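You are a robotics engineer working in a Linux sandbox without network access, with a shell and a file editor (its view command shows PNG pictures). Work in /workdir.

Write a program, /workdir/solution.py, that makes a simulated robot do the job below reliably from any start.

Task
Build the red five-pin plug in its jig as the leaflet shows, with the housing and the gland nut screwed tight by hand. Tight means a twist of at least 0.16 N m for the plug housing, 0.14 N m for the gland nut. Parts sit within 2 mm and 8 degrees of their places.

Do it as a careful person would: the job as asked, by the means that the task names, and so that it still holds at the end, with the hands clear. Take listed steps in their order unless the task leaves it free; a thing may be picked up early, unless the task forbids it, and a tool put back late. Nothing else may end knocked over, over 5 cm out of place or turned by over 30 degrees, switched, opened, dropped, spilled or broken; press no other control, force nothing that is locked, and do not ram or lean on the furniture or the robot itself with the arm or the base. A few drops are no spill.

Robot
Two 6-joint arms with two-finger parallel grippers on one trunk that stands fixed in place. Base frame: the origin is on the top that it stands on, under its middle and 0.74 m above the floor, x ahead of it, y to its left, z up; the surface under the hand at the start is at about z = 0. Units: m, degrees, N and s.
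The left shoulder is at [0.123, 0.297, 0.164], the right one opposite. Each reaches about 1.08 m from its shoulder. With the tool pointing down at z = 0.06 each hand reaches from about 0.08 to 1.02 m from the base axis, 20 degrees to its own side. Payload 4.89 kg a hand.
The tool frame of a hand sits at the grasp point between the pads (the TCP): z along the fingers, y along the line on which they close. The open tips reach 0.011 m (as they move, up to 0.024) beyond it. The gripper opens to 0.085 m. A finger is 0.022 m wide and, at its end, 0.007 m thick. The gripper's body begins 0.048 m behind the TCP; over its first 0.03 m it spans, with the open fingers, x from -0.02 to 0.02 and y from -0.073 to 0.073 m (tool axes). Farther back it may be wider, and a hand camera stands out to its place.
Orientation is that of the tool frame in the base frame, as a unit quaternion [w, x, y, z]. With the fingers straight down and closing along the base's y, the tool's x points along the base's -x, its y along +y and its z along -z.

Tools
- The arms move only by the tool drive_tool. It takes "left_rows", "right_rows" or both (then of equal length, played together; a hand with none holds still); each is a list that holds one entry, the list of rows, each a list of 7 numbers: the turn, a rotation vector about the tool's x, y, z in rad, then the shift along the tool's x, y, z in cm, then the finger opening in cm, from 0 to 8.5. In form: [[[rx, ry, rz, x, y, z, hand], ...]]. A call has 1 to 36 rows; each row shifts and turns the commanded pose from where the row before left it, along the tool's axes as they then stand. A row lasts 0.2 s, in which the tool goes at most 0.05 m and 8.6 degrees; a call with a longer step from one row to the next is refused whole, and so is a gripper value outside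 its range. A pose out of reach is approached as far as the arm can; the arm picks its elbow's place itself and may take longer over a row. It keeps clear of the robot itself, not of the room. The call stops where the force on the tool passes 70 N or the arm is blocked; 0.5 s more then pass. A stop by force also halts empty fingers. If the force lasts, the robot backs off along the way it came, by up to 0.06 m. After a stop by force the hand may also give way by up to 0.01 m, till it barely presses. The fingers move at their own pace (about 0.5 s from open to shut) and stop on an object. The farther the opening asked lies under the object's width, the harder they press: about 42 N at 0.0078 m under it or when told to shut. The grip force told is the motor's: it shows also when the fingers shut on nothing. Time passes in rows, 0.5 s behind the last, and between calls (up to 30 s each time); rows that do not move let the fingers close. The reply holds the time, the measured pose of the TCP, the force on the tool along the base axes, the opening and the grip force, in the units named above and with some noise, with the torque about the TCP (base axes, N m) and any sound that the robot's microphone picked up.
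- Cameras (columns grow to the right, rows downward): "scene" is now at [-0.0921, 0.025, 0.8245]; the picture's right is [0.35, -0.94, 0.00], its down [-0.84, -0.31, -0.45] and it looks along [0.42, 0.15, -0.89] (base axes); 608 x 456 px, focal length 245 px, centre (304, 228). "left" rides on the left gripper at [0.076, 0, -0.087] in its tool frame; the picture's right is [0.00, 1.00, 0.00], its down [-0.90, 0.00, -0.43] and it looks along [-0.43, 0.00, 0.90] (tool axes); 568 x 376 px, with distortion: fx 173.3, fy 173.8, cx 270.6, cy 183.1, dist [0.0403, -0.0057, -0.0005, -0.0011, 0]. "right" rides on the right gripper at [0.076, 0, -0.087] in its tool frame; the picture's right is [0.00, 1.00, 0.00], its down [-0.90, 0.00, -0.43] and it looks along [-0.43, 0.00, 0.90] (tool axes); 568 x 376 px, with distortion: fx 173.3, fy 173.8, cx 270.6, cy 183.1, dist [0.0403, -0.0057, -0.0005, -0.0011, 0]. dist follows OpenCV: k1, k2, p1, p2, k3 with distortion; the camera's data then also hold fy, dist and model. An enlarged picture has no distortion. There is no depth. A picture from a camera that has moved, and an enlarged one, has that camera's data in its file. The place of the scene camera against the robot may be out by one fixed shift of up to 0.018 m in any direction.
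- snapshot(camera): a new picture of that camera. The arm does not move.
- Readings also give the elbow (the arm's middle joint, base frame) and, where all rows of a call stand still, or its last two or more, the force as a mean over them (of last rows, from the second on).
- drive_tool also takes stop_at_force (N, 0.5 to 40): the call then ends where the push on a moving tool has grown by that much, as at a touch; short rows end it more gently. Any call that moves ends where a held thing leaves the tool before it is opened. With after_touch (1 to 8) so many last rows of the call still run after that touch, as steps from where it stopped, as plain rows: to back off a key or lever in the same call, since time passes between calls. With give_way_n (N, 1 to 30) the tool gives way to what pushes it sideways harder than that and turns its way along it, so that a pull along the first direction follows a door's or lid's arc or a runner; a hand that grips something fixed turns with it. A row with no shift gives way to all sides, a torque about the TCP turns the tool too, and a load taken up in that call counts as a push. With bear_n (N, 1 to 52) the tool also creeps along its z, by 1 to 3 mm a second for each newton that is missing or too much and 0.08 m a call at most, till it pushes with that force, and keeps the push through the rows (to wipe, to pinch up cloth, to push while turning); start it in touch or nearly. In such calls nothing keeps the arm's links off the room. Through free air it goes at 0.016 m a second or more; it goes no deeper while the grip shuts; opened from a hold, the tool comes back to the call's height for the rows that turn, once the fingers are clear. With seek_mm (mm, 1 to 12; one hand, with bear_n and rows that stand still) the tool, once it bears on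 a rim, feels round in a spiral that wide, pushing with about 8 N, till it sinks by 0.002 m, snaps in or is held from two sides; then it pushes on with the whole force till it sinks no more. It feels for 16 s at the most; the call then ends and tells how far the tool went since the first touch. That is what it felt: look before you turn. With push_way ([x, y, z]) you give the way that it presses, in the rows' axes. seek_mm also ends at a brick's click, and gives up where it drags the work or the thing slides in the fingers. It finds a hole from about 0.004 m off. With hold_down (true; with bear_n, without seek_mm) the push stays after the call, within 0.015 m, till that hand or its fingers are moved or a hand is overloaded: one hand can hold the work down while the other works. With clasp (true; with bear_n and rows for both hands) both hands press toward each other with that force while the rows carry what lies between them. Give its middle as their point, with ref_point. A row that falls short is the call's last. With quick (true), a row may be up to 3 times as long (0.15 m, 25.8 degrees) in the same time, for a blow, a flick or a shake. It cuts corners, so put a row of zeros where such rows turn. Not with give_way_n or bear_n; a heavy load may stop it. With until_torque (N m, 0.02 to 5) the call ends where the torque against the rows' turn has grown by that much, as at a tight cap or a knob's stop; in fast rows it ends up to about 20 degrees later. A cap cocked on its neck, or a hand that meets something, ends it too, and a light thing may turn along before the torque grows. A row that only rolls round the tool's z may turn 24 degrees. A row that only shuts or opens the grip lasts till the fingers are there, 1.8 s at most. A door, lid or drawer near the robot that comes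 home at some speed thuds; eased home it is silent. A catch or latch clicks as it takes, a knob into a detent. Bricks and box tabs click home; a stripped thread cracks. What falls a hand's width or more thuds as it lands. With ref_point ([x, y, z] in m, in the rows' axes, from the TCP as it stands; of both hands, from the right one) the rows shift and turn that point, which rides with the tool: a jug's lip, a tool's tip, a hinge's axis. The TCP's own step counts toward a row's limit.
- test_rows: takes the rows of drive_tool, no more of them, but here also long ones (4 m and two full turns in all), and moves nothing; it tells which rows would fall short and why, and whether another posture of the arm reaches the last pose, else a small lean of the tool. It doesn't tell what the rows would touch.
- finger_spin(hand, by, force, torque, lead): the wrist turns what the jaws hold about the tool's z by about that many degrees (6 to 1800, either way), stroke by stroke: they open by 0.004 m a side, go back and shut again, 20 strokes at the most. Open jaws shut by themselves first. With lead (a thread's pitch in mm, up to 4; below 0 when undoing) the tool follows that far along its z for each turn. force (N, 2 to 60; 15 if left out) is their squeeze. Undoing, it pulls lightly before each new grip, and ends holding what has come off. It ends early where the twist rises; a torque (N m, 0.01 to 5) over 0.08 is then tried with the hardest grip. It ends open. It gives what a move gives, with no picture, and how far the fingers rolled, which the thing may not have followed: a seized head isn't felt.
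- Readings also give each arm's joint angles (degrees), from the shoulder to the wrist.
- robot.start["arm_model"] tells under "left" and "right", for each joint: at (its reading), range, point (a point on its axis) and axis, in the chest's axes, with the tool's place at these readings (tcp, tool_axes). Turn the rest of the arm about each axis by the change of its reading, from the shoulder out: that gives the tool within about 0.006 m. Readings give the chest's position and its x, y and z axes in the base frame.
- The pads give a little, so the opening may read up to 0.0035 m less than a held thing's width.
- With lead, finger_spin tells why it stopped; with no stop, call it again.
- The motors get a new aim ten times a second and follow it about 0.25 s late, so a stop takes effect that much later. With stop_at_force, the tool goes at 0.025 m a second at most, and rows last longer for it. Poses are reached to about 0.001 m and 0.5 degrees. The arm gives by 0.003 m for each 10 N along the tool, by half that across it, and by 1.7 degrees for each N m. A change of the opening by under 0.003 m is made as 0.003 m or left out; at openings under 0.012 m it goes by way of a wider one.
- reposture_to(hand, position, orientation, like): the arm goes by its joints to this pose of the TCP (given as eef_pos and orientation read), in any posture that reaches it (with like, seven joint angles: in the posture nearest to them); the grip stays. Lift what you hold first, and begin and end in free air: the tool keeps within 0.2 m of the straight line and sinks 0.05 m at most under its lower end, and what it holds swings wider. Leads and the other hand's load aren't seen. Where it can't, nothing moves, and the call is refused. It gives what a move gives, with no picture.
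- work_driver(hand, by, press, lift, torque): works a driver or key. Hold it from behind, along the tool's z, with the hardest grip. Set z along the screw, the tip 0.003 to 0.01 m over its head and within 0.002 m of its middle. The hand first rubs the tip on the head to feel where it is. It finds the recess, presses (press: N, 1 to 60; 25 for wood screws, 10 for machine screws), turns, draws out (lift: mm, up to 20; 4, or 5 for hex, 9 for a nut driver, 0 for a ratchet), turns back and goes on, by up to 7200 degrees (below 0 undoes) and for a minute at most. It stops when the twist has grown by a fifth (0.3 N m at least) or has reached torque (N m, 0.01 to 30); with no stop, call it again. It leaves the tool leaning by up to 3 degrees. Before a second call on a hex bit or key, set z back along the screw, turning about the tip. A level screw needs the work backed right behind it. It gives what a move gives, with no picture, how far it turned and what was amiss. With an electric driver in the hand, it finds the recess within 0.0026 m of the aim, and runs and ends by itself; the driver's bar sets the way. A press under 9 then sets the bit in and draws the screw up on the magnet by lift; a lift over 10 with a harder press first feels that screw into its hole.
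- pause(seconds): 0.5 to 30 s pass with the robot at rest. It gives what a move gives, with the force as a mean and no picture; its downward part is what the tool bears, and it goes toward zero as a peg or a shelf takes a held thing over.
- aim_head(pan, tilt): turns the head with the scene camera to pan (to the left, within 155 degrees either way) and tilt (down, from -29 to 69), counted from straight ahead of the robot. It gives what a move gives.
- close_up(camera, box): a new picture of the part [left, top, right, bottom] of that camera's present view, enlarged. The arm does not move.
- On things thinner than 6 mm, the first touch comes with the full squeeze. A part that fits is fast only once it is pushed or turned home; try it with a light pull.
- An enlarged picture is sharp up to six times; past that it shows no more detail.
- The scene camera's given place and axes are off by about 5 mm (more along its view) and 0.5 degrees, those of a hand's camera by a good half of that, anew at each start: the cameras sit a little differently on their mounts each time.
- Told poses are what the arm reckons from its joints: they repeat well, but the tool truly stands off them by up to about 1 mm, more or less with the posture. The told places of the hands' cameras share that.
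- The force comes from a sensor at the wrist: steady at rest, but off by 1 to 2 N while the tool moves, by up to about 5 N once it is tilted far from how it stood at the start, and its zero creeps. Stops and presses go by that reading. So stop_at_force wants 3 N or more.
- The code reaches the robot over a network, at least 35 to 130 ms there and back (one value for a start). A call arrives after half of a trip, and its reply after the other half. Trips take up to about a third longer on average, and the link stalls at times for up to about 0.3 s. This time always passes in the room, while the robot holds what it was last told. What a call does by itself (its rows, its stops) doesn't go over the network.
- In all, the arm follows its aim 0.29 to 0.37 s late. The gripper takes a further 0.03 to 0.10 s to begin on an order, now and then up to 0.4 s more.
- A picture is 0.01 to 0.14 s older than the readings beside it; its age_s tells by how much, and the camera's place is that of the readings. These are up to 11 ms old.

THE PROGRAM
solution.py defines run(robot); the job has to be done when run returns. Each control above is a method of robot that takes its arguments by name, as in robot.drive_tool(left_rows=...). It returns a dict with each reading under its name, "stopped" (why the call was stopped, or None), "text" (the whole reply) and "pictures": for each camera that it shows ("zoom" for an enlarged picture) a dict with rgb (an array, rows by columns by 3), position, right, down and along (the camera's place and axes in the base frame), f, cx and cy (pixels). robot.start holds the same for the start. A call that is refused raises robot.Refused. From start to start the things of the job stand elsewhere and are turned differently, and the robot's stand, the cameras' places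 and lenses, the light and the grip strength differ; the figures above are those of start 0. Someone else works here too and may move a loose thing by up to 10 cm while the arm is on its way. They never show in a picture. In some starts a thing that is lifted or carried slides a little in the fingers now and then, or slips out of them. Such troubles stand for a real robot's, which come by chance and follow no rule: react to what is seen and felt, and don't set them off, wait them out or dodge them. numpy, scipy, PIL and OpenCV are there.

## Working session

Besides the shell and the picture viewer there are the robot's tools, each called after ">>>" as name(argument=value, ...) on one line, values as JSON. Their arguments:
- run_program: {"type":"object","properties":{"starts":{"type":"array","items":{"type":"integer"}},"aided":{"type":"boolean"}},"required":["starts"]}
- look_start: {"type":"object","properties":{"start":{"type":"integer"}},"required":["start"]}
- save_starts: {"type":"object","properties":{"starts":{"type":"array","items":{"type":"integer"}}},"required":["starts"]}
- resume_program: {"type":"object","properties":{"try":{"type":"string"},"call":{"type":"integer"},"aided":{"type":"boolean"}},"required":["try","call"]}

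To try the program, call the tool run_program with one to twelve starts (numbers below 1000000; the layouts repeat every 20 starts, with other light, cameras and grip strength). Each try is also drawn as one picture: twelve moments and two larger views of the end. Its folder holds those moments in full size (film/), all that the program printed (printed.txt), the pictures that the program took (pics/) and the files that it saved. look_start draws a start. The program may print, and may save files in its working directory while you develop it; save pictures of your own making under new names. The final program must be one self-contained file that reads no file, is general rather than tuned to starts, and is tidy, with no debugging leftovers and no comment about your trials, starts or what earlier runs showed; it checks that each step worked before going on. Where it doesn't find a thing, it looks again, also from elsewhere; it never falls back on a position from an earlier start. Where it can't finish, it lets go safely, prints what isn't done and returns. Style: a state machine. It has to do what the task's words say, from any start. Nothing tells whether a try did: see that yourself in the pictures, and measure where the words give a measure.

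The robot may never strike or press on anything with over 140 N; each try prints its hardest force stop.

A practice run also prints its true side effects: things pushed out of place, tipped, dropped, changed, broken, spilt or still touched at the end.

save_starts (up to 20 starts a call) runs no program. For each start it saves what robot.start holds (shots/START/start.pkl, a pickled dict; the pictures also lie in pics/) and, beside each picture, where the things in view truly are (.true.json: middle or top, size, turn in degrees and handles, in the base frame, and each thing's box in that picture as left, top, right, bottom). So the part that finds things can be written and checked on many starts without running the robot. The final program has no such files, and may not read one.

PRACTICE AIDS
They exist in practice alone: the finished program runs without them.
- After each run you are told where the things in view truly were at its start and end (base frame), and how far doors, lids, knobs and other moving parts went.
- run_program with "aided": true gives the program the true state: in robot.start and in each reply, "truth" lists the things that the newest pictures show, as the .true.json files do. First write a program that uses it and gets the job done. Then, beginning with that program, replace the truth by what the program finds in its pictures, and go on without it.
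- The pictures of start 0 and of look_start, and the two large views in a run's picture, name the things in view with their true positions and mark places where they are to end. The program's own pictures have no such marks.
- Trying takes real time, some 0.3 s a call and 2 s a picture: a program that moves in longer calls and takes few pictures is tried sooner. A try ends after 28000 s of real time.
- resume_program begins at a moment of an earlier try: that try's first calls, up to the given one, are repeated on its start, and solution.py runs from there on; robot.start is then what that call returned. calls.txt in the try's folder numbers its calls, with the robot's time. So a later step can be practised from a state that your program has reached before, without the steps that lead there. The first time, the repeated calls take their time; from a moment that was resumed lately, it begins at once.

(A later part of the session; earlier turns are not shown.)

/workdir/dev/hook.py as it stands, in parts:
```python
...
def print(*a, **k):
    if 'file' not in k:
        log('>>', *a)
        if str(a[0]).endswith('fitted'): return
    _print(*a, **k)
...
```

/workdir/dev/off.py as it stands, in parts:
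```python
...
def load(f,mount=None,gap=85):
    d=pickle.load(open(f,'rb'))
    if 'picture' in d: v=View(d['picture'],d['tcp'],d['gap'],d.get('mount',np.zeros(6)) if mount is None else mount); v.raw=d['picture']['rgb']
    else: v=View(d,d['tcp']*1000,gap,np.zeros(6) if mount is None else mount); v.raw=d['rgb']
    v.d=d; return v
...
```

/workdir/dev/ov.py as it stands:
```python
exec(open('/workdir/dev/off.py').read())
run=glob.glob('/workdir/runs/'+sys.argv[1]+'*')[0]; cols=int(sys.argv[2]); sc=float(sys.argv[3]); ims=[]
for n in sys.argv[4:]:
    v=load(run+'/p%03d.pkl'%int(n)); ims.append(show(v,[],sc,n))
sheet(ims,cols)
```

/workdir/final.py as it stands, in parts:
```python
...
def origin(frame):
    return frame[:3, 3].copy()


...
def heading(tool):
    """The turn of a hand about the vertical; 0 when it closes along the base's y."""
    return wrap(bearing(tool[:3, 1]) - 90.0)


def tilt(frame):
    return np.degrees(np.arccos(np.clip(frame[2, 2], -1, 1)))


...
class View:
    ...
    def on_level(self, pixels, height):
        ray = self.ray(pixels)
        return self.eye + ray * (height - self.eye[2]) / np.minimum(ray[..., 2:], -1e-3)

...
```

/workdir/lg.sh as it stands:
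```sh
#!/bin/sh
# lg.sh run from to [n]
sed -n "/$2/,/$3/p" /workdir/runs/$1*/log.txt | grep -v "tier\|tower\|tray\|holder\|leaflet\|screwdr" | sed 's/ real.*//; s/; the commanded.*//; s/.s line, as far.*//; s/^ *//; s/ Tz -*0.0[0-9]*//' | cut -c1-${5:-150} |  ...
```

>>> run_program(starts=[20,21,24,25,26,27,28,29], aided=true)

```text
start 20: the program ran to its end; ended at 616 s after 339 calls; force stops 0; side effects: none; picture: runs/022_start20/film.png
truly, at the start (base frame, m): plug shroud middle [0.316, 0.352, 0.031], turned -99.0 degrees; pin retainer middle [0.373, -0.035, 0.01], turned -78.0 degrees; gasket middle [0.234, 0.367, 0.007], turned -99.0 degrees; cable seal middle [0.386, -0.099, 0.013], turned -78.0 degrees; clamp ring middle [0.397, -0.15, 0.01], turned -78.0 degrees; plug housing middle [0.329, 0.436, 0.036], turned -99.0 degrees; gland nut middle [0.248, 0.453, 0.017], turned -99.0 degrees; five-pin plug leaflet middle [0.588, 0.102, 0.133], turned -94.0 degrees; electric cross screwdriver middle [0.339, 0.92, 0.159], turned -90.0 degrees; way bar (green end pushed in: it drives in; red: o middle [0.334, 0.92, 0.108], slid to 0.005 (shut -0.005, open 0.005); gland tray middle [0.384, -0.089, 0.007], turned -78.0 degrees; divider middle [0.212, 0.896, 0.012], turned -90.0 degrees; core screw middle [0.168, 0.886, 0.015], turned -90.0 degrees; core screw middle [0.168, 0.918, 0.015], turned -90.0 degrees; contact fork middle [0.212, 0.95, 0.012], turned -90.0 degrees; core parts holder middle [0.19, 0.95, 0.005], turned -90.0 degrees
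truly, at the end (base frame, m): plug shroud middle [0.298, 0.15, 0.039], turned -89.0 degrees; gasket middle [0.3, 0.15, 0.052], turned -98.0 degrees; cable seal middle [0.3, 0.15, 0.118], turned -77.0 degrees; plug housing middle [0.3, 0.15, 0.087], turned -100.0 degrees; gland nut middle [0.3, 0.15, 0.123], turned -83.0 degrees; scorched tier middle [0.38, -0.39, 0.021], turned -90.0 degrees; housing tray middle [0.283, 0.401, 0.007], turned -99.0 degrees; gland tray middle [0.384, -0.089, 0.007], turned -78.0 degrees; tower lid middle [0.275, -0.39, 0.007], turned -90.0 degrees; socket tier middle [0.38, -0.49, 0.021], turned -90.0 degrees; charger tier middle [0.275, -0.49, 0.015], turned -90.0 degrees; electric cross screwdriver middle [0.339, 0.92, 0.159], turned -90.0 degrees; way bar (green end pushed in: it drives in; red: o middle [0.334, 0.92, 0.108], slid to 0.005 (shut -0.005, open 0.005)
truly, parts that move: way bar (green end pushed in: it drives in; red: o slides from -5 (shut) to 5 (open) mm: 5 at the start, 5 to 5 on the way, 5 at the end
The plug is built.
real 1278 s, pictures 54

start 21: the program ran to its end; ended at 154 s after 93 calls; force stops 0; side effects: none; picture: runs/022_start21/film.png
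truly, at the start (base frame, m): plug shroud middle [0.397, 0.157, 0.031], turned -103.0 degrees; pin retainer middle [0.449, -0.138, 0.01], turned -100.0 degrees; gasket middle [0.317, 0.177, 0.007], turned -103.0 degrees; cable seal middle [0.438, -0.202, 0.013], turned -100.0 degrees; clamp ring middle [0.429, -0.253, 0.01], turned -100.0 degrees; plug housing middle [0.416, 0.24, 0.036], turned -103.0 degrees; gland nut middle [0.337, 0.261, 0.017], turned -103.0 degrees; five-pin plug leaflet middle [0.622, -0.002, 0.133], turned -90.0 degrees; scorched tier middle [0.38, -0.54, 0.021], turned -90.0 degrees; socket tier middle [0.38, -0.64, 0.021], turned -90.0 degrees; gland tray middle [0.44, -0.192, 0.007], turned -100.0 degrees; housing tray middle [0.367, 0.208, 0.007], turned -103.0 degrees; tower leaflet middle [0.614, -0.78, 0.133], turned -90.0 degrees
truly, at the end (base frame, m): plug shroud middle [0.297, 0.0, 0.039], turned -90.0 degrees; pin retainer middle [0.449, -0.138, 0.01], turned -100.0 degrees; gasket middle [0.3, 0.0, 0.059], turned -102.0 degrees; cable seal middle [0.438, -0.202, 0.013], turned -100.0 degrees; clamp ring middle [0.429, -0.253, 0.01], turned -100.0 degrees; thick earth pin middle [0.203, -0.205, 0.038], turned -122.0 degrees; thin pin middle [0.235, -0.154, 0.038], turned -122.0 degrees; thin pin middle [0.219, -0.179, 0.038], turned -122.0 degrees; thin pin middle [0.188, -0.23, 0.038], turned -122.0 degrees; thin pin middle [0.172, -0.255, 0.038], turned -122.0 degrees; plug housing middle [0.416, 0.24, 0.036], turned -103.0 degrees; gland nut middle [0.337, 0.261, 0.017], turned -103.0 degrees; housing tray middle [0.367, 0.208, 0.007], turned -103.0 degrees; pin holder middle [0.203, -0.205, 0.014], turned -122.0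 degrees; gland tray middle [0.44, -0.192, 0.007], turned -100.0 degrees; five-pin plug leaflet middle [0.622, -0.002, 0.133], turned -90.0 degrees
Stopped: it does not sit where it belongs. Not done: gasket, earth pin, thin pin, thin pin, thin pin, thin pin, retainer, housing, cable seal, clamp ring, gland nut.
real 256 s, pictures 24

start 24: the program ran to its end; ended at 656 s after 300 calls; force stops 0; side effects: none; picture: runs/022_start24/film.png
truly, at the start (base frame, m): plug shroud middle [0.286, 0.244, 0.031], turned -120.0 degrees; pin retainer middle [0.285, -0.085, 0.01], turned -122.0 degrees; gasket middle [0.214, 0.286, 0.007], turned -120.0 degrees; cable seal middle [0.25, -0.14, 0.013], turned -122.0 degrees; clamp ring middle [0.223, -0.184, 0.01], turned -122.0 degrees; plug housing middle [0.327, 0.318, 0.036], turned -120.0 degrees; gland nut middle [0.258, 0.362, 0.017], turned -120.0 degrees; five-pin plug leaflet middle [0.532, 0.161, 0.133], turned -93.0 degrees; housing tray middle [0.272, 0.302, 0.007], turned -120.0 degrees; gland tray middle [0.256, -0.132, 0.007], turned -122.0 degrees
truly, at the end (base frame, m): plug shroud middle [0.248, 0.1, 0.039], turned -91.0 degrees; pin retainer middle [0.249, 0.1, 0.071], turned -90.0 degrees; gasket middle [0.249, 0.1, 0.052], turned -124.0 degrees; cable seal middle [0.25, 0.1, 0.118], turned -123.0 degrees; plug housing middle [0.25, 0.1, 0.087], turned -121.0 degrees; gland nut middle [0.25, 0.1, 0.123], turned -92.0 degrees; scorched tier middle [0.33, -0.44, 0.021], turned -90.0 degrees; gland tray middle [0.256, -0.132, 0.007], turned -122.0 degrees; tower lid middle [0.225, -0.44, 0.007], turned -90.0 degrees; housing tray middle [0.272, 0.302, 0.007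], turned -120.0 degrees; socket tier middle [0.33, -0.54, 0.021], turned -90.0 degrees; charger tier middle [0.225, -0.54, 0.015], turned -90.0 degrees; electric cross screwdriver middle [0.289, 0.87, 0.159], turned -90.0 degrees; five-pin plug leaflet middle [0.532, 0.161, 0.133], turned -93.0 degrees
The plug is built.
real 1298 s, pictures 62

start 25: the program ran to its end; ended at 608 s after 278 calls; force stops 0; side effects: none; picture: runs/022_start25/film.png
truly, at the start (base frame, m): plug shroud middle [0.332, 0.246, 0.031], turned -113.0 degrees; pin retainer middle [0.323, -0.095, 0.01], turned -73.0 degrees; gasket middle [0.256, 0.279, 0.007], turned -113.0 degrees; cable seal middle [0.342, -0.157, 0.013], turned -73.0 degrees; clamp ring middle [0.358, -0.207, 0.01], turned -73.0 degrees; plug housing middle [0.364, 0.324, 0.036], turned -113.0 degrees; gland nut middle [0.29, 0.359, 0.017], turned -113.0 degrees; five-pin plug leaflet middle [0.573, 0.142, 0.133], turned -91.0 degrees; gland tray middle [0.339, -0.148, 0.007], turned -73.0 degrees; housing tray middle [0.311, 0.301, 0.007], turned -113.0 degrees
truly, at the end (base frame, m): plug shroud middle [0.298, 0.1, 0.039], turned -89.0 degrees; gasket middle [0.3, 0.1, 0.052], turned -126.0 degrees; cable seal middle [0.3, 0.1, 0.118], turned -73.0 degrees; plug housing middle [0.3, 0.1, 0.087], turned -111.0 degrees; gland nut middle [0.3, 0.1, 0.123], turned -111.0 degrees; scorched tier middle [0.38, -0.44, 0.021], turned -90.0 degrees; gland tray middle [0.339, -0.148, 0.007], turned -73.0 degrees; tower lid middle [0.275, -0.44, 0.007], turned -90.0 degrees; housing tray middle [0.311, 0.301, 0.007], turned -113.0 degrees; socket tier middle [0.38, -0.54, 0.021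], turned -90.0 degrees; charger tier middle [0.275, -0.54, 0.015], turned -90.0 degrees; electric cross screwdriver middle [0.339, 0.87, 0.159], turned -90.0 degrees; way bar (green end pushed in: it drives in; red: o middle [0.334, 0.87, 0.108], slid to 0.005 (shut -0.005, open 0.005)
truly, parts that move: way bar (green end pushed in: it drives in; red: o slides from -5 (shut) to 5 (open) mm: 5 at the start, 5 to 5 on the way, 5 at the end
The plug is built.
real 1120 s, pictures 54

start 26: the program ran to its end; ended at 577 s after 266 calls; force stops 0; side effects: none; picture: runs/022_start26/film.png
truly, at the start (base frame, m): plug shroud middle [0.3, 0.163, 0.031], turned -93.0 degrees; pin retainer middle [0.385, -0.144, 0.01], turned -91.0 degrees; gasket middle [0.218, 0.168, 0.007], turned -93.0 degrees; cable seal middle [0.384, -0.209, 0.013], turned -91.0 degrees; clamp ring middle [0.384, -0.261, 0.01], turned -91.0 degrees; plug housing middle [0.304, 0.248, 0.036], turned -93.0 degrees; gland nut middle [0.222, 0.255, 0.017], turned -93.0 degrees; five-pin plug leaflet middle [0.593, -0.033, 0.133], turned -94.0 degrees; scorched tier middle [0.38, -0.54, 0.021], turned -90.0 degrees; socket tier middle [0.38, -0.64, 0.021], turned -90.0 degrees; gland tray middle [0.384, -0.199, 0.007], turned -91.0 degrees; tower lid middle [0.275, -0.54, 0.007], turned -90.0 degrees; charger tier middle [0.275, -0.64, 0.015], turned -90.0 degrees
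truly, at the end (base frame, m): plug shroud middle [0.298, 0.0, 0.039], turned -91.0 degrees; pin retainer middle [0.3, -0.001, 0.071], turned -91.0 degrees; gasket middle [0.3, -0.001, 0.052], turned -97.0 degrees; cable seal middle [0.3, 0.0, 0.118], turned -96.0 degrees; clamp ring middle [0.299, 0.0, 0.124], turned -97.0 degrees; plug housing middle [0.3, 0.0, 0.087], turned -95.0 degrees; gland nut middle [0.3, 0.0, 0.123], turned -95.0 degrees; scorched tier middle [0.38, -0.54, 0.021], turned -90.0 degrees; tower lid middle [0.275, -0.54, 0.007], turned -90.0 degrees; gland tray middle [0.384, -0.199, 0.007], turned -91.0 degrees; housing tray middle [0.262, 0.208, 0.007], turned -93.0 degrees; pin holder middle [0.213, -0.187, 0.014], turned -108.0 degrees; socket tier middle [0.38, -0.64, 0.021], turned -90.0 degrees; charger tier middle [0.275, -0.64, 0.015], turned -90.0 degrees; electric cross screwdriver middle [0.339, 0.77, 0.159], turned -90.0 degrees; way bar (green end pushed in: it drives in; red: o middle [0.334, 0.77, 0.108], slid to 0.005 (shut -0.005, open 0.005)
truly, parts that move: way bar (green end pushed in: it drives in; red: o slides from -5 (shut) to 5 (open) mm: 5 at the start, 5 to 5 on the way, 5 at the end
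The plug is built.
real 1175 s, pictures 53

start 27: the program ran to its end; ended at 593 s after 292 calls; force stops 0; side effects: none; picture: runs/022_start27/film.png
truly, at the start (base frame, m): plug shroud middle [0.278, 0.161, 0.031], turned -75.0 degrees; pin retainer middle [0.369, -0.129, 0.01], turned -92.0 degrees; gasket middle [0.198, 0.14, 0.007], turned -75.0 degrees; cable seal middle [0.367, -0.194, 0.013], turned -92.0 degrees; clamp ring middle [0.365, -0.246, 0.01], turned -92.0 degrees; plug housing middle [0.255, 0.243, 0.036], turned -75.0 degrees; gland nut middle [0.175, 0.224, 0.017], turned -75.0 degrees; five-pin plug leaflet middle [0.572, 0.051, 0.133], turned -94.0 degrees; gland tray middle [0.367, -0.184, 0.007], turned -92.0 degrees; scorched tier middle [0.38, -0.54, 0.021], turned -90.0 degrees; housing tray middle [0.227, 0.192, 0.007], turned -75.0 degrees; tower lid middle [0.275, -0.54, 0.007], turned -90.0 degrees
truly, at the end (base frame, m): plug shroud middle [0.298, 0.0, 0.039], turned -90.0 degrees; pin retainer middle [0.3, -0.001, 0.071], turned -91.0 degrees; gasket middle [0.3, -0.001, 0.052], turned -78.0 degrees; cable seal middle [0.3, -0.001, 0.118], turned -108.0 degrees; clamp ring middle [0.3, 0.0, 0.124], turned -89.0 degrees; plug housing middle [0.3, 0.0, 0.087], turned -77.0 degrees; gland nut middle [0.3, 0.0, 0.123], turned -74.0 degrees; scorched tier middle [0.38, -0.54, 0.021], turned -90.0 degrees; tower lid middle [0.275, -0.54, 0.007], turned -90.0 degrees; gland tray middle [0.367, -0.184, 0.007], turned -92.0 degrees; housing tray middle [0.227, 0.192, 0.007], turned -75.0 degrees; socket tier middle [0.38, -0.64, 0.021], turned -90.0 degrees; charger tier middle [0.275, -0.64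, 0.015], turned -90.0 degrees; electric cross screwdriver middle [0.339, 0.77, 0.159], turned -90.0 degrees; pin holder middle [0.168, -0.147, 0.014], turned -75.0 degrees
The plug is built.
real 1107 s, pictures 56

start 28: the program ran to its end; ended at 156 s after 93 calls; force stops 0; side effects: none; picture: runs/022_start28/film.png
truly, at the start (base frame, m): plug shroud middle [0.331, 0.216, 0.031], turned -62.0 degrees; pin retainer middle [0.282, -0.194, 0.01], turned -74.0 degrees; gasket middle [0.257, 0.178, 0.007], turned -62.0 degrees; cable seal middle [0.301, -0.256, 0.013], turned -74.0 degrees; clamp ring middle [0.315, -0.306, 0.01], turned -74.0 degrees; plug housing middle [0.29, 0.291, 0.036], turned -62.0 degrees; gland nut middle [0.216, 0.255, 0.017], turned -62.0 degrees; five-pin plug leaflet middle [0.602, 0.079, 0.133], turned -92.0 degrees; gland tray middle [0.298, -0.247, 0.007], turned -74.0 degrees; scorched tier middle [0.38, -0.54, 0.021], turned -90.0 degrees; housing tray middle [0.274, 0.235, 0.007], turned -62.0 degrees; tower lid middle [0.275, -0.54, 0.007], turned -90.0 degrees
truly, at the end (base frame, m): plug shroud middle [0.298, 0.0, 0.039], turned -90.0 degrees; pin retainer middle [0.282, -0.194, 0.01], turned -74.0 degrees; gasket middle [0.3, -0.001, 0.06], turned -62.0 degrees; cable seal middle [0.301, -0.256, 0.013], turned -74.0 degrees; clamp ring middle [0.315, -0.306, 0.01], turned -74.0 degrees; thick earth pin middle [0.153, -0.051, 0.038], turned -93.0 degrees; thin pin middle [0.156, 0.009, 0.038], turned -93.0 degrees; thin pin middle [0.155, -0.021, 0.038], turned -93.0 degrees; thin pin middle [0.151, -0.081, 0.038], turned -93.0 degrees; thin pin middle [0.15, -0.111, 0.038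], turned -93.0 degrees; plug housing middle [0.29, 0.291, 0.036], turned -62.0 degrees; gland nut middle [0.216, 0.255, 0.017], turned -62.0 degrees; pin holder middle [0.153, -0.051, 0.014], turned -93.0 degrees; housing tray middle [0.274, 0.235, 0.007], turned -62.0 degrees; gland tray middle [0.298, -0.247, 0.007], turned -74.0 degrees; five-pin plug leaflet middle [0.602, 0.079, 0.133], turned -92.0 degrees
Stopped: it does not sit where it belongs. Not done: gasket, earth pin, thin pin, thin pin, thin pin, thin pin, retainer, housing, cable seal, clamp ring, gland nut.
real 265 s, pictures 24

start 29: the program ran to its end; ended at 592 s after 256 calls; force stops 0; side effects: none; picture: runs/022_start29/film.png
truly, at the start (base frame, m): plug shroud middle [0.318, 0.169, 0.031], turned -117.0 degrees; pin retainer middle [0.338, -0.13, 0.01], turned -78.0 degrees; gasket middle [0.245, 0.208, 0.007], turned -117.0 degrees; cable seal middle [0.351, -0.194, 0.013], turned -78.0 degrees; clamp ring middle [0.362, -0.245, 0.01], turned -78.0 degrees; plug housing middle [0.357, 0.245, 0.036], turned -117.0 degrees; gland nut middle [0.285, 0.286, 0.017], turned -117.0 degrees; five-pin plug leaflet middle [0.59, 0.021, 0.133], turned -83.0 degrees; scorched tier middle [0.38, -0.54, 0.021], turned -90.0 degrees; socket tier middle [0.38, -0.64, 0.021], turned -90.0 degrees; tower leaflet middle [0.614, -0.78, 0.133], turned -90.0 degrees; housing tray middle [0.302, 0.226, 0.007], turned -117.0 degrees; charger tier middle [0.275, -0.64, 0.015], turned -90.0 degrees
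truly, at the end (base frame, m): plug shroud middle [0.297, 0.0, 0.039], turned -90.0 degrees; pin retainer middle [0.299, 0.0, 0.071], turned -90.0 degrees; gasket middle [0.299, 0.0, 0.052], turned -117.0 degrees; cable seal middle [0.3, 0.0, 0.118], turned -77.0 degrees; clamp ring middle [0.3, 0.0, 0.124], turned -76.0 degrees; plug housing middle [0.3, 0.0, 0.087], turned -118.0 degrees; gland nut middle [0.3, 0.0, 0.123], turned -116.0 degrees; scorched tier middle [0.38, -0.54, 0.021], turned -90.0 degrees; housing tray middle [0.302, 0.226, 0.007], turned -117.0 degrees; tower lid middle [0.275, -0.54, 0.007], turned -90.0 degrees; gland tray middle [0.349, -0.184, 0.007], turned -78.0 degrees; pin holder middle [0.213, -0.196, 0.014], turned -84.0 degrees; socket tier middle [0.38, -0.64, 0.021], turned -90.0 degrees; charger tier middle [0.275, -0.64, 0.015], turned -90.0 degrees; electric cross screwdriver middle [0.339, 0.77, 0.159], turned -90.0 degrees; way bar (green end pushed in: it drives in; red: o middle [0.334, 0.77, 0.108], slid to 0.005 (shut -0.005, open 0.005)
truly, parts that move: way bar (green end pushed in: it drives in; red: o slides from -5 (shut) to 5 (open) mm: 5 at the start, 5 to 5 on the way, 5 at the end
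The plug is built.
real 1157 s, pictures 54
```

```bash
cd /workdir; python3 dev/sum.py 022
```

```text
022_start20 gasket:sa(30)pclirv | earth pin:sa(15)pclirv | thin pin:sa(15)pclirv | thin pin:sa(30)pclirv | retainer:sapcli~rv | gland nut:sa(15)pa(15)a(15)pclirwwv | The plug is built.
022_start21 gasket:sapclirvG Stopped: it does not sit where it belongs. Not done: gasket, earth pin, thin pin, thin 
022_start24 gasket:sssa(30)pclirv | earth pin:saapclirv | gland nut:sa(15)pcli~rwv | The plug is built.
022_start25 housing:sapcclirwv | cable seal:sapcclirv | gland nut:sa(15)pclirwwv | The plug is built.
022_start26 retainer:sapcli~rv | gland nut:sa(15)pcli~rwv | The plug is built.
022_start27 cable seal:saapaapclirv | gland nut:sa(15)a(15)pclirwv | The plug is built.
022_start28 gasket:sapclirvG Stopped: it does not sit where it belongs. Not done: gasket, earth pin, thin pin, thin 
022_start29 thin pin:sapcli~rv | retainer:sapcli~rv | The plug is built.
```

```bash
cd /workdir && ./lg.sh 022_start27 '^SEARCH .cable' '^CARRY' 50 140; echo; ./lg.sh 022_start25 '^PICK .housing' '^INSERT' 20 260;  ./lg.sh 022_start25 '^PICK .cable' '^INSERT' 20 260; ./lg.sh 022_start25 '^LINE_UP .gland' '^FINISH' 40 300
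```

```text
SEARCH [cable seal] #203
APPROACH [cable seal] #203
#204 402s drive l [338.4 379.6 329.6] gap 84.8 F [-0.2, -0.4, -0.7]  
plan right heading 15 lean 0 shorts 0
#206 406s drive r [ 362.2 -194.3   99.9] gap 85.1 F [0.1, 0.2, 0.6]  
APPROACH [cable seal] #206
plan right heading 15 lean 0 shorts 0
#208 407s drive r [ 365.3 -193.8  100. ] gap 85.1 F [-0.1, 0.5, 0.6]  
picture p046 at [ 365.4 -194.5   13.3]
seen cable seal 2.11 [ 366.3 -194.5    4. ] yaw 0.0 tilt 0.0
PICK [cable seal] #209
#210 410s drive r [ 366.5 -194.3   99.7] gap 34.7 F [-0.5, 0.2, 0.4]  
#211 414s drive r [ 366.6 -194.1   38.4] gap 34.7 F [0.3, 0.1, 0.7]  
#212 415s drive r [ 366.6 -194.1   38.3] gap 16.8 F [0.3, 0.2, 0.8]  
#213 416s drive r [ 366.6 -194.1   38.3] gap 34.7 F [0.3, 0.0, 0.8]  
#214 417s drive r [ 366.6 -194.2   99.9] gap 34.7 F [0.0, -0.1, -0.1]  
APPROACH [cable seal] #214
plan right heading 30 lean 0 shorts 0
#216 420s drive r [ 366.6 -194.2  100.4] gap 85.1 F [0.2, 0.0, 0.9]  
picture p047 at [ 366.3 -194.5   13.3]
TRUE cable seal [ 387. -131.   13.] yaw -109.0 tilt 0 [0.004, 0.022]
seen cable seal 2.00 [ 386.3 -130.9    4. ] yaw 0.0 tilt 0.0
APPROACH [cable seal] #217
plan right heading 0 lean 0 shorts 0
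#219 423s drive r [ 386.5 -130.3   99.2] gap 85.1 F [0.0, 0.0, 0.6]  
picture p048 at [ 386.3 -130.9   13.3]
seen cable seal 2.18 [ 386.4 -130.9    4. ] yaw 0.0 tilt 0.0
PICK [cable seal] #220
#221 426s drive r [ 386.5 -130.4   99.2] gap 34.7 F [0.1, 0.1, 0.6]  
#222 430s drive r [ 386.3 -130.4   38.5] gap 34.7 F [-0.2, 0.1, 0.9]  
#223 431s drive r [ 386.2 -130.4   38.4] gap 20.1 F [0.0, -0.3, 1.0]  
CARRY [cable seal] #223

PICK [housing] #192
#193 330s drive l [363.3 325.  116.1] gap 71.0 F [0.9, 0.1, 0.3]  
#194 334s drive l [363.1 324.7  40.9] gap 71.0 F [1.1, -0.5, 0.8]  
#195 336s drive l [363.1 324.7  40.9] gap 57.0 F [1.2, -0.8, 0.2]  
CARRY [housing] #195
#197 340s drive l [297.8 101.3 138.9] gap 57.0 F [1.3, 0.3, 0.6]  
CARRY [housing] #197
#199 342s drive l [300.3  99.4 140.5] gap 57.0 F [0.2, -0.3, 0.1]  
LINE_UP [housing] #199
picture p044 at [300.3  99.4 134.2]
TRUE plug housing [301.  99. 135.] yaw -113.0 tilt 0 [0.104, 0.167]
fit housing [2, 1, 3, 1.5, 3, 0] moved [ 1.3 -0.1  1.1] -> [301.6  99.4 103.8] yaw -0.2 tilt 0.4 support 0.56
fit housing [6, 1.5, 9, 3, 14, 0] moved [ 1.3 -0.1  1.2] -> [301.6  99.4 103.9] yaw -0.2 tilt 0.4 support 0.56
INSERT [housing] #200
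PICK [cable seal] #212
#213 423s drive r [ 341.2 -157.9   99.3] gap 33.9 F [0.4, -0.7, -0.2]  
#214 427s drive r [ 341.4 -158.    39. ] gap 33.9 F [0.9, -0.2, -0.4]  
#215 429s drive r [ 341.4 -158.    38.9] gap 19.8 F [0.8, -0.1, -0.1]  
CARRY [cable seal] #215
#217 433s drive r [299.3  98.9 171. ] gap 19.8 F [0.7, -0.8, -0.3]  
CARRY [cable seal] #217
#219 435s drive r [300.  100.  172.6] gap 19.8 F [0.9, -0.5, -0.6]  
LINE_UP [cable seal] #219
picture p047 at [300.1 100.2 147.1]
TRUE cable seal [301. 100. 147.] yaw -74.0 tilt 2 [0.138, 0.156]
fit cable seal [2, 1, 3, 1.5, 3, 0] moved [ 2.2  0.3 -0.5] -> [302.3 100.5 137.3] yaw 0.1 tilt 1.6 support 0.68
fit cable seal [6, 1.5, 9, 3, 14, 0] moved [ 2.2  0.3 -0.6] -> [302.4 100.5 137.2] yaw 0.1 tilt 1.7 support 0.68
INSERT [cable seal] #220
LINE_UP [gland nut] #261
picture p053 at [299.3  99.7 163.3]
TRUE gland nut [300. 100. 163.] yaw -113.0 tilt 0 [0.15, 0.176]
fit gland nut [2, 1, 3, 1.5, 3, 0] moved [ 0.2  0.1 -0.2] -> [299.6  99.8 150.4] yaw 0.1 tilt 0.5 support 0.67
fit gland nut [6, 1.5, 9, 3, 14, 0] moved [ 0.2  0.1 -0.2] -> [299.6  99.8 150.4] yaw 0.1 tilt 0.6 support 0.67
INSERT [gland nut] #262
#263 495s drive l [301.8  99.9 167.6] gap 36.8 F [0.1, 0.3, 0.4]  
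#264 498s drive l [301.7  99.4 149.3] gap 36.8 F [0.8, 0.6, 1.2] stopped in row 10 (left hand): TOUCH; 
RELEASE [gland nut] #264
#265 499s drive l [301.7  99.4 149.3] gap 49.6 F [0.4, 0.0, 0.8]  
#266 500s drive l [301.6  99.6 179.5] gap 49.6 F [0.6, 0.0, 0.0]  
SCREW [gland nut] #266
#267 501s drive l [299.2  99.6 180.7] gap 49.6 F [1.1, 0.0, -0.1]  
#268 504s drive l [299.4  99.4 146.9] gap 49.6 F [0.3, -0.9, 0.7]  
#269 572s finge l [299.8  99.3 142. ] gap 55.0 F [0.8, -0.5, 0.1]  ['fingers rolled: 1080.0', 'strokes: 7']
#270 580s drive l [299.2  99.8 171.8] gap 49.9 F [0.8, -0.7, 0.4]  
#271 582s drive l [300.5  99.8 175.3] gap 49.9 F [0.4, 0.0, 0.3]  
SCREW [gland nut] #271
#272 584s drive l [300.1 100.3 175.2] gap 49.9 F [0.4, -0.1, -0.7]  
#273 586s drive l [300.  100.3 146.6] gap 49.9 F [0.5, 0.6, -0.1]  
#274 599s finge l [299.7 100.8 146.8] gap 54.7 F [1.2, 0.0, 0.6] the twist at the wrist rose to the torque asked for ['fingers rolled: 13.0', 'strokes: 2']
#275 600s drive l [299.1 101.2 179.7] gap 49.6 F [1.0, 0.4, -0.1]  
INSPECT [gland nut] #275
#276 602s drive l [300.7  99.3 179.5] gap 85.1 F [0.5, 0.1, 0.4]  
picture p054 at [300.2  99.8 127.2]
TRUE pin retainer [300. 100.  71.] yaw -88.0 tilt 0 [0.065, 0.077]
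TRUE clamp ring [300. 101. 124.] yaw -73.0 tilt 0 [0.118, 0.13]
TRUE gland nut [300. 100. 123.] yaw -111.0 tilt 0 [0.11, 0.135]
fit gland nut [1.5, 1.5, 8, 6, 6, 0] moved [-0.1  0.5  0.4] -> [300.1 100.3 110.1] yaw 179.7 tilt 0.6 support 0.71
fit gland nut [1.5, 1.5, 0, 0, 0, 0] moved [0.1 0.9 0. ] -> [300.2 100.7 109.7] yaw 179.7 tilt 0.0 support 0.67
>> gland nut: fitted
FINISH [] #277
```

```bash
cd /workdir && ./lg.sh 022_start20 '^SEARCH .gland' '^FINISH' 70 250;  ./lg.sh 022_start21 '^LINE_UP .gasket' '^GIVE' 30 150; ./lg.sh 022_start28 '^LINE_UP .gasket' '^GIVE' 30 150
```

```text
SEARCH [gland nut] #304
APPROACH [gland nut] #304
#305 472s drive r [ 339.5 -229.7  330.1] gap 85.2 F [0.4, 0.0, 0.2]  
plan left heading 0 lean 15 shorts 0
#307 476s drive l [247.7 452.2 100.5] gap 85.2 F [0.7, 0.4, 1.0]  
picture p051 at [246.7 451.8  16.7]
TRUE core screw [168. 886.  15.] yaw -90.0 tilt 0 [0.004, 0.025]
seen gland nut 2.27 [248.  452.1   4. ] yaw 0.0 tilt 0.0
PICK [gland nut] #308
#309 478s drive l [249.1 452.5 100.5] gap 51.2 F [0.5, 0.8, 0.2]  
#310 482s drive l [248.9 452.9  38.3] gap 51.2 F [0.3, -0.4, 0.3]  
#311 483s drive l [248.9 452.9  38.4] gap 51.2 F [0.4, -0.5, 0.2]  
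#312 484s drive l [249.  452.2 100.5] gap 51.2 F [0.5, 0.4, 0.0]  
APPROACH [gland nut] #312
plan left heading -15 lean 15 shorts 0
#314 488s drive l [248.4 451.4 101.1] gap 85.2 F [0.8, -0.5, 0.8]  
APPROACH [gland nut] #314
plan left heading -15 lean 15 shorts 0
#316 489s drive l [250.4 451.9 100.1] gap 85.2 F [1.2, -0.2, 0.2]  
picture p052 at [248.  452.1  16.7]
seen gland nut 2.35 [247.9 452.    4. ] yaw 0.0 tilt 0.0
PICK [gland nut] #317
#318 491s drive l [251.2 452.2 100. ] gap 51.2 F [0.9, -0.4, 0.5]  
#319 495s drive l [251.1 451.9  36.5] gap 51.2 F [0.4, -0.1, 0.4]  
#320 497s drive l [251.1 451.8  36.4] gap 36.8 F [0.0, 0.0, 0.6]  
CARRY [gland nut] #320
#322 502s drive l [301.3 150.1 182.1] gap 36.8 F [-1.1, 0.2, 0.6]  
LINE_UP [gland nut] #322
picture p053 at [299.1 150.1 161.6]
TRUE gland nut [299. 150. 162.] yaw -84.0 tilt 0 [0.149, 0.175]
fit gland nut [2, 1, 3, 1.5, 3, 0] moved [-0.4  0.2  0.1] -> [298.6 150.1 149.1] yaw 14.8 tilt 0.5 support 0.69
fit gland nut [6, 1.5, 9, 3, 14, 0] moved [-0.4  0.2  0.1] -> [298.6 150.2 149.1] yaw 14.8 tilt 0.5 support 0.69
INSERT [gland nut] #323
#324 504s drive l [301.4 149.9 166.6] gap 36.8 F [0.4, 0.4, 0.1]  
#325 507s drive l [301.9 149.8 148.5] gap 36.8 F [0.4, 0.4, 1.3] stopped in row 10 (left hand): TOUCH; 
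RELEASE [gland nut] #325
#326 508s drive l [301.9 149.8 148.5] gap 49.6 F [-0.4, 0.3, 0.7]  
#327 509s drive l [301.6 150.1 179.1] gap 49.6 F [0.1, -0.2, -0.7]  
SCREW [gland nut] #327
#328 510s drive l [299.4 149.8 179.6] gap 49.6 F [-0.1, 0.0, 0.1]  
#329 512s drive l [299.3 149.9 146.9] gap 49.6 F [0.3, 0.6, 0.5]  
#330 580s finge l [298.4 151.1 142.8] gap 54.4 F [0.0, -0.4, 0.7]  ['fingers rolled: 1080.0', 'strokes: 7']
#331 588s drive l [298.3 151.2 171.7] gap 49.6 F [0.8, -0.2, -1.1]  
#332 590s drive l [298.5 151.2 175.7] gap 49.6 F [0.3, 0.3, -0.5]  
SCREW [gland nut] #332
#333 592s drive l [299.7 150.4 175.5] gap 49.6 F [0.4, -0.6, 0.1]  
#334 594s drive l [299.7 150.3 146.8] gap 49.6 F [-0.6, -0.7, 0.3]  
#335 607s finge l [299.5 149.9 146.9] gap 54.8 F [0.6, -0.2, 0.2] the twist at the wrist rose to the torque asked for ['fingers rolled: 0.0', 'strokes: 2']
#336 608s drive l [299.2 150.3 180. ] gap 49.6 F [0.1, -0.4, -0.5]  
INSPECT [gland nut] #336
#337 610s drive l [299.3 150.3 179.9] gap 85.2 F [0.3, 0.6, 0.0]  
picture p054 at [299.6 149.9 126.9]
TRUE cable seal [300. 150. 118.] yaw -77.0 tilt 0 [0.109, 0.127]
TRUE clamp ring [300. 150. 124.] yaw -77.0 tilt 0 [0.118, 0.13]
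TRUE gland nut [300. 150. 123.] yaw -83.0 tilt 0 [0.11, 0.135]
fit gland nut [1.5, 1.5, 8, 6, 6, 0] moved [-0.3  0.7  0.3] -> [299.3 150.6 109.7] yaw -179.9 tilt 0.6 support 0.74
fit gland nut [1.5, 1.5, 0, 0, 0, 0] moved [-0.1  1.   0. ] -> [299.5 150.9 109.4] yaw -179.9 tilt 0.0 support 0.71
>> gland nut: fitted
FINISH [] #338
LINE_UP [gasket] #83
picture p022 at [299.9   0.1  88.1]
TRUE gasket [300.   1.  89.] yaw -103.0 tilt 1 [0.085, 0.093]
fit gasket [2, 1, 3, 1.5, 3, 0] moved [0.3 0.6 1.5] -> [300.4   0.7  85.9] yaw 0.4 tilt 1.0 support 0.67
fit gasket [6, 1.5, 9, 3, 14, 0] moved [0.3 0.6 1.5] -> [300.3   0.7  85.9] yaw 0.4 tilt 1.1 support 0.67
INSERT [gasket] #84
#85 144s drive l [299.7  25.5  92.4] gap 5.5 F [0.0, -0.1, 0.1]  
#86 146s drive l [299.7  25.6  89.2] gap 5.5 F [0.0, 0.0, 0.7] stopped in row 4 (left hand): TOUCH; 
RELEASE [gasket] #86
#87 147s drive l [299.9  25.7  90. ] gap 5.5 F [-0.2, 0.1, -0.1]  
#88 148s drive l [299.9  25.7  90. ] gap 12.7 F [0.1, -0.2, 0.0]  
#89 149s drive l [299.6  25.9 108.8] gap 12.7 F [0.0, 0.2, -0.4]  
INSPECT [gasket] #89
#90 150s drive l [300.1   0.7 109.4] gap 85.1 F [-0.1, 0.0, -0.3]  
picture p023 at [300.2   0.3  52.2]
TRUE gasket [300.   0.  59.] yaw -102.0 tilt 12 [0.047, 0.07]
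fit gasket [1.5, 1.5, 8, 6, 6, 0] moved [-0.5 -0.5  6.3] -> [299.6  -0.2  54.6] yaw 179.9 tilt 5.6 support 0.51
#92 153s drive l [300.1   0.7 109.2] gap 85.1 F [-0.1, 0.0, -0.6]  
picture p024 at [300.2   0.3  52.2]
fit gasket [1.5, 1.5, 8, 6, 6, 0] moved [-0.4 -0.9  3.6] -> [299.7  -0.6  51.9] yaw 179.9 tilt 7.0 support 0.53
GIVE_UP [gasket] #93
LINE_UP [gasket] #83
picture p022 at [300.3  -0.8  88.7]
TRUE gasket [301.   0.  89.] yaw -62.0 tilt 1 [0.085, 0.093]
fit gasket [2, 1, 3, 1.5, 3, 0] moved [0.4 0.6 1.2] -> [300.7  -0.2  86.2] yaw 0.0 tilt 1.1 support 0.69
fit gasket [6, 1.5, 9, 3, 14, 0] moved [0.4 0.6 1.2] -> [300.7  -0.2  86.2] yaw 0.0 tilt 1.2 support 0.69
INSERT [gasket] #84
#85 146s drive l [299.6  24.5  94. ] gap 5.6 F [0.4, -0.1, -0.1]  
#86 147s drive l [300.2  24.   89.4] gap 5.6 F [-0.1, 0.3, 0.8] stopped in row 4 (left hand): TOUCH; 
RELEASE [gasket] #86
#87 148s drive l [300.1  24.4  90.3] gap 5.6 F [0.0, 0.6, 0.0]  
#88 150s drive l [300.1  24.4  90.4] gap 12.8 F [-0.1, 0.6, 0.1]  
#89 150s drive l [299.7  24.6 110.2] gap 12.8 F [0.3, 0.4, 0.3]  
INSPECT [gasket] #89
#90 152s drive l [300.2  -0.4 110.1] gap 85.1 F [0.2, 0.7, 0.1]  
picture p023 at [300.4  -0.4  52.9]
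TRUE gasket [300.  -1.  60.] yaw -62.0 tilt 16 [0.05, 0.071]
fit gasket [1.5, 1.5, 8, 6, 6, 0] moved [ 0.1 -0.3  3.6] -> [300.4  -0.7  52.6] yaw -179.5 tilt 7.1 support 0.51
#92 155s drive l [300.1  -0.5 109.9] gap 85.1 F [-0.6, 0.0, -0.1]  
picture p024 at [300.4  -0.4  52.9]
fit gasket [1.5, 1.5, 8, 6, 6, 0] moved [-0.1 -0.4  7.9] -> [300.3  -0.8  57. ] yaw -179.7 tilt 4.0 support 0.42
GIVE_UP [gasket] #93
```

```bash
cd /workdir && ./lg.sh 022_start24 '^CALIB' '^PICK .gasket' 200 110 | grep "seen\|picture\|SEARCH\|TRUE gasket\|APPROACH" | grep -v "125\]" | sed -n 7,75p
```

```text
picture p008 at [359.8 -70.    0. ]
seen retainer 2.00 [282.9 -86.2   4. ] yaw 148.1 tilt 0.0
seen cable seal 2.12 [ 248.3 -141.9    4. ] yaw 0.0 tilt 0.0
picture p009 at [159.8 -70.    0. ]
seen clamp ring 2.51 [ 221.5 -184.9    4. ] yaw 0.0 tilt 0.0
seen retainer 2.17 [283.2 -85.5   4. ] yaw 147.8 tilt 0.0
seen cable seal 2.12 [ 248.9 -140.7    4. ] yaw 0.0 tilt 0.0
seen earth pin 1.98 [ 94.1 -46.1   4. ] yaw 0.0 tilt 0.0
seen cable seal 1.57 [44.  42.8  0. ] yaw 0.0 tilt 0.0
seen thin pin 1.90 [ 94.8 -77.2   4. ] yaw 0.0 tilt 0.0
seen thin pin 1.89 [ 94.2 -16.3   4. ] yaw 0.0 tilt 0.0
seen thin pin 1.86 [  94.4 -106.2    4. ] yaw 0.0 tilt 0.0
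seen thin pin 1.84 [94.1 13.8  4. ] yaw 0.0 tilt 0.0
picture p010 at [249.8 100.   17.4]
picture p011 at [249.8 100.   17.4]
picture p012 at [249.8 100.   17.4]
picture p013 at [249.8 100.   17.4]
picture p014 at [249.8 100.   17.4]
picture p015 at [249.8 100.   17.4]
picture p016 at [359.8 359.9   0. ]
seen gland nut 2.70 [255.  361.8   4. ] yaw 0.0 tilt 0.0
seen housing 2.40 [325.5 318.4   4. ] yaw 0.0 tilt 0.0
seen shroud 1.99 [285.7 242.7   4. ] yaw 150.1 tilt 0.0
picture p017 at [159.8 359.9   0. ]
seen gland nut 2.33 [256.4 361.9   4. ] yaw 0.0 tilt 0.0
seen shroud 2.02 [286.7 243.2   4. ] yaw 150.5 tilt 0.0
SEARCH [shroud] #58
APPROACH [shroud] #58
picture p018 at [286.7 243.2  30.5]
seen shroud 1.96 [287.5 243.3   4. ] yaw 150.3 tilt 0.0
picture p019 at [249.8  99.8 111.4]
picture p020 at [249.8  99.9  49. ]
SEARCH [gasket] #73
picture p021 at [359.8 359.9   0. ]
seen gland nut 2.69 [255.  361.6   4. ] yaw 0.0 tilt 0.0
seen housing 2.39 [325.5 318.2   4. ] yaw 0.0 tilt 0.0
picture p022 at [159.8 359.9   0. ]
seen gland nut 2.32 [256.4 362.1   4. ] yaw 0.0 tilt 0.0
picture p023 at [359.8 -70.1   0. ]
seen retainer 2.00 [283.  -85.9   4. ] yaw 148.1 tilt 0.0
seen cable seal 2.15 [ 248.4 -141.6    4. ] yaw 0.0 tilt 0.0
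picture p024 at [159.8 -70.1   0. ]
seen clamp ring 2.51 [ 221.4 -184.8    4. ] yaw 0.0 tilt 0.0
seen retainer 2.16 [283.3 -85.5   4. ] yaw 147.9 tilt 0.0
seen cable seal 2.11 [ 248.9 -140.6    4. ] yaw 0.0 tilt 0.0
seen earth pin 1.85 [ 94.1 -46.1   4. ] yaw 0.0 tilt 0.0
seen thin pin 1.88 [ 94.7 -77.1   4. ] yaw 0.0 tilt 0.0
seen thin pin 1.88 [ 94.2 -16.3   4. ] yaw 0.0 tilt 0.0
seen thin pin 1.87 [  94.7 -106.6    4. ] yaw 0.0 tilt 0.0
seen thin pin 1.86 [94.2 13.9  4. ] yaw 0.0 tilt 0.0
SEARCH [gasket] #86
picture p025 at [359.8 359.9   0. ]
seen housing 2.47 [326.2 316.7   4. ] yaw 0.0 tilt 0.0
seen gland nut 2.58 [255.8 359.9   4. ] yaw 0.0 tilt 0.0
seen cable seal 1.58 [220.4 303.4   4. ] yaw 0.0 tilt 0.0
picture p026 at [159.8 359.9   0. ]
picture p027 at [359.8 -70.1   0. ]
seen retainer 1.94 [284.  -87.1   4. ] yaw 148.0 tilt 0.0
picture p028 at [159.8 -70.1   0. ]
seen clamp ring 2.51 [ 222.9 -186.6    4. ] yaw 0.0 tilt 0.0
seen retainer 2.17 [284.9 -86.9   4. ] yaw 147.8 tilt 0.0
seen cable seal 2.12 [ 250.5 -142.2    4. ] yaw 0.0 tilt 0.0
seen earth pin 1.89 [ 95.6 -47.5   4. ] yaw 0.0 tilt 0.0
seen thin pin 1.98 [  95.7 -107.8    4. ] yaw 0.0 tilt 0.0
seen thin pin 1.96 [95.3 12.8  4. ] yaw 0.0 tilt 0.0
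seen thin pin 1.93 [ 95.3 -78.1   4. ] yaw 0.0 tilt 0.0
seen thin pin 1.78 [ 95.8 -17.2   4. ] yaw 0.0 tilt 0.0
SEARCH [gasket] #101
picture p029 at [359.8 359.9   0. ]
```

```bash
cd /workdir && python3 dev/ov.py 022_start24 3 0.8 16 17 25 26 29 9
```

```text
(no output)
```

View /workdir/v.png

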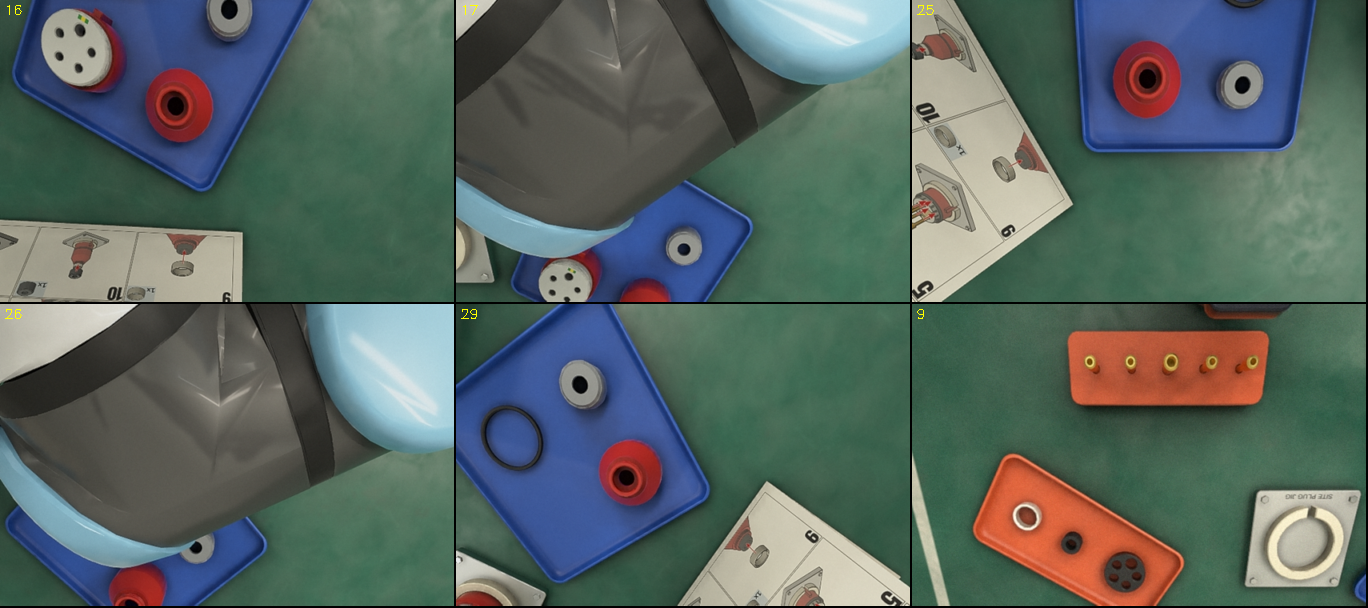

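```bash
cd /workdir && grep -B3 "picture p017\|picture p026\|picture p016" runs/022_start24/log.txt | grep drive | cut -c1-90; python3 - <<'EOF'
exec(open('/workdir/dev/off.py').read())
d=pickle.load(open('shots/0/start.pkl','rb')); m=d['arm_model']['left']
for k in m: print(k, np.round(np.array(m[k]),3).tolist() if k!='joints' else m[k])
v=load('runs/022_start24/p017.pkl'); print(v.eye, origin(v.tool), heading(v.tool), tilt(v.tool))
for px in ((470,30),(100,280),(215,275),(300,120)):
    print(px,[v.on_level(px,z)[:2].round() for z in (0,100,164,230)])
EOF
```

```text
   #54 87s drive l [409.1 360.3 310.3] gap 85.3 F [-0.2, -0.3, -0.8] Tz -0.02  
   #57 96s drive l [209.7 359.5 310.2] gap 85.3 F [0.2, 0.0, -0.9] Tz 0.0  
   #93 176s drive l [206.9 376.9 309.7] gap 85.3 F [0.5, -0.2, -0.6] Tz 0.0  
at [-27.0, -11.55, 0.0, 102.64, 91.12, 89.98, -27.02]
range [[-170.0, 170.0], [-95.0, 112.0], [0.0, 0.0], [2.0, 164.0], [-66.0, 273.0], [-170.0, 170.0], [-175.0, 175.0]]
point [[0.06, 0.42, 0.0], [0.123, 0.297, 0.0], [0.123, 0.297, 0.0], [-0.013, 0.375, 0.416], [0.336, 0.553, 0.409], [0.394, 0.44, 0.409], [0.483, 0.485, 0.309]]
axis [[0.0, 0.0, -1.0], [-0.454, 0.891, 0.0], [0.0, 0.0, 0.0], [-0.454, 0.891, 0.0], [0.454, -0.891, 0.0], [0.891, 0.454, 0.001], [-0.001, 0.0, 1.0]]Traceback (most recent call last):
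    return bound(*args, **kwds)
numpy._core._exceptions._UFuncOutputCastingError: Cannot cast ufunc 'multiply' output from dtype('float64') to dtype('bool') with casting rule 'same_kind'

During handling of the above exception, another exception occurred:

Traceback (most recent call last):
  File "<stdin>", line 3, in <module>
numpy._core._exceptions._UFuncOutputCastingError: Cannot cast ufunc 'multiply' output from dtype('float64') to dtype('bool') with casting rule 'same_kind'
```

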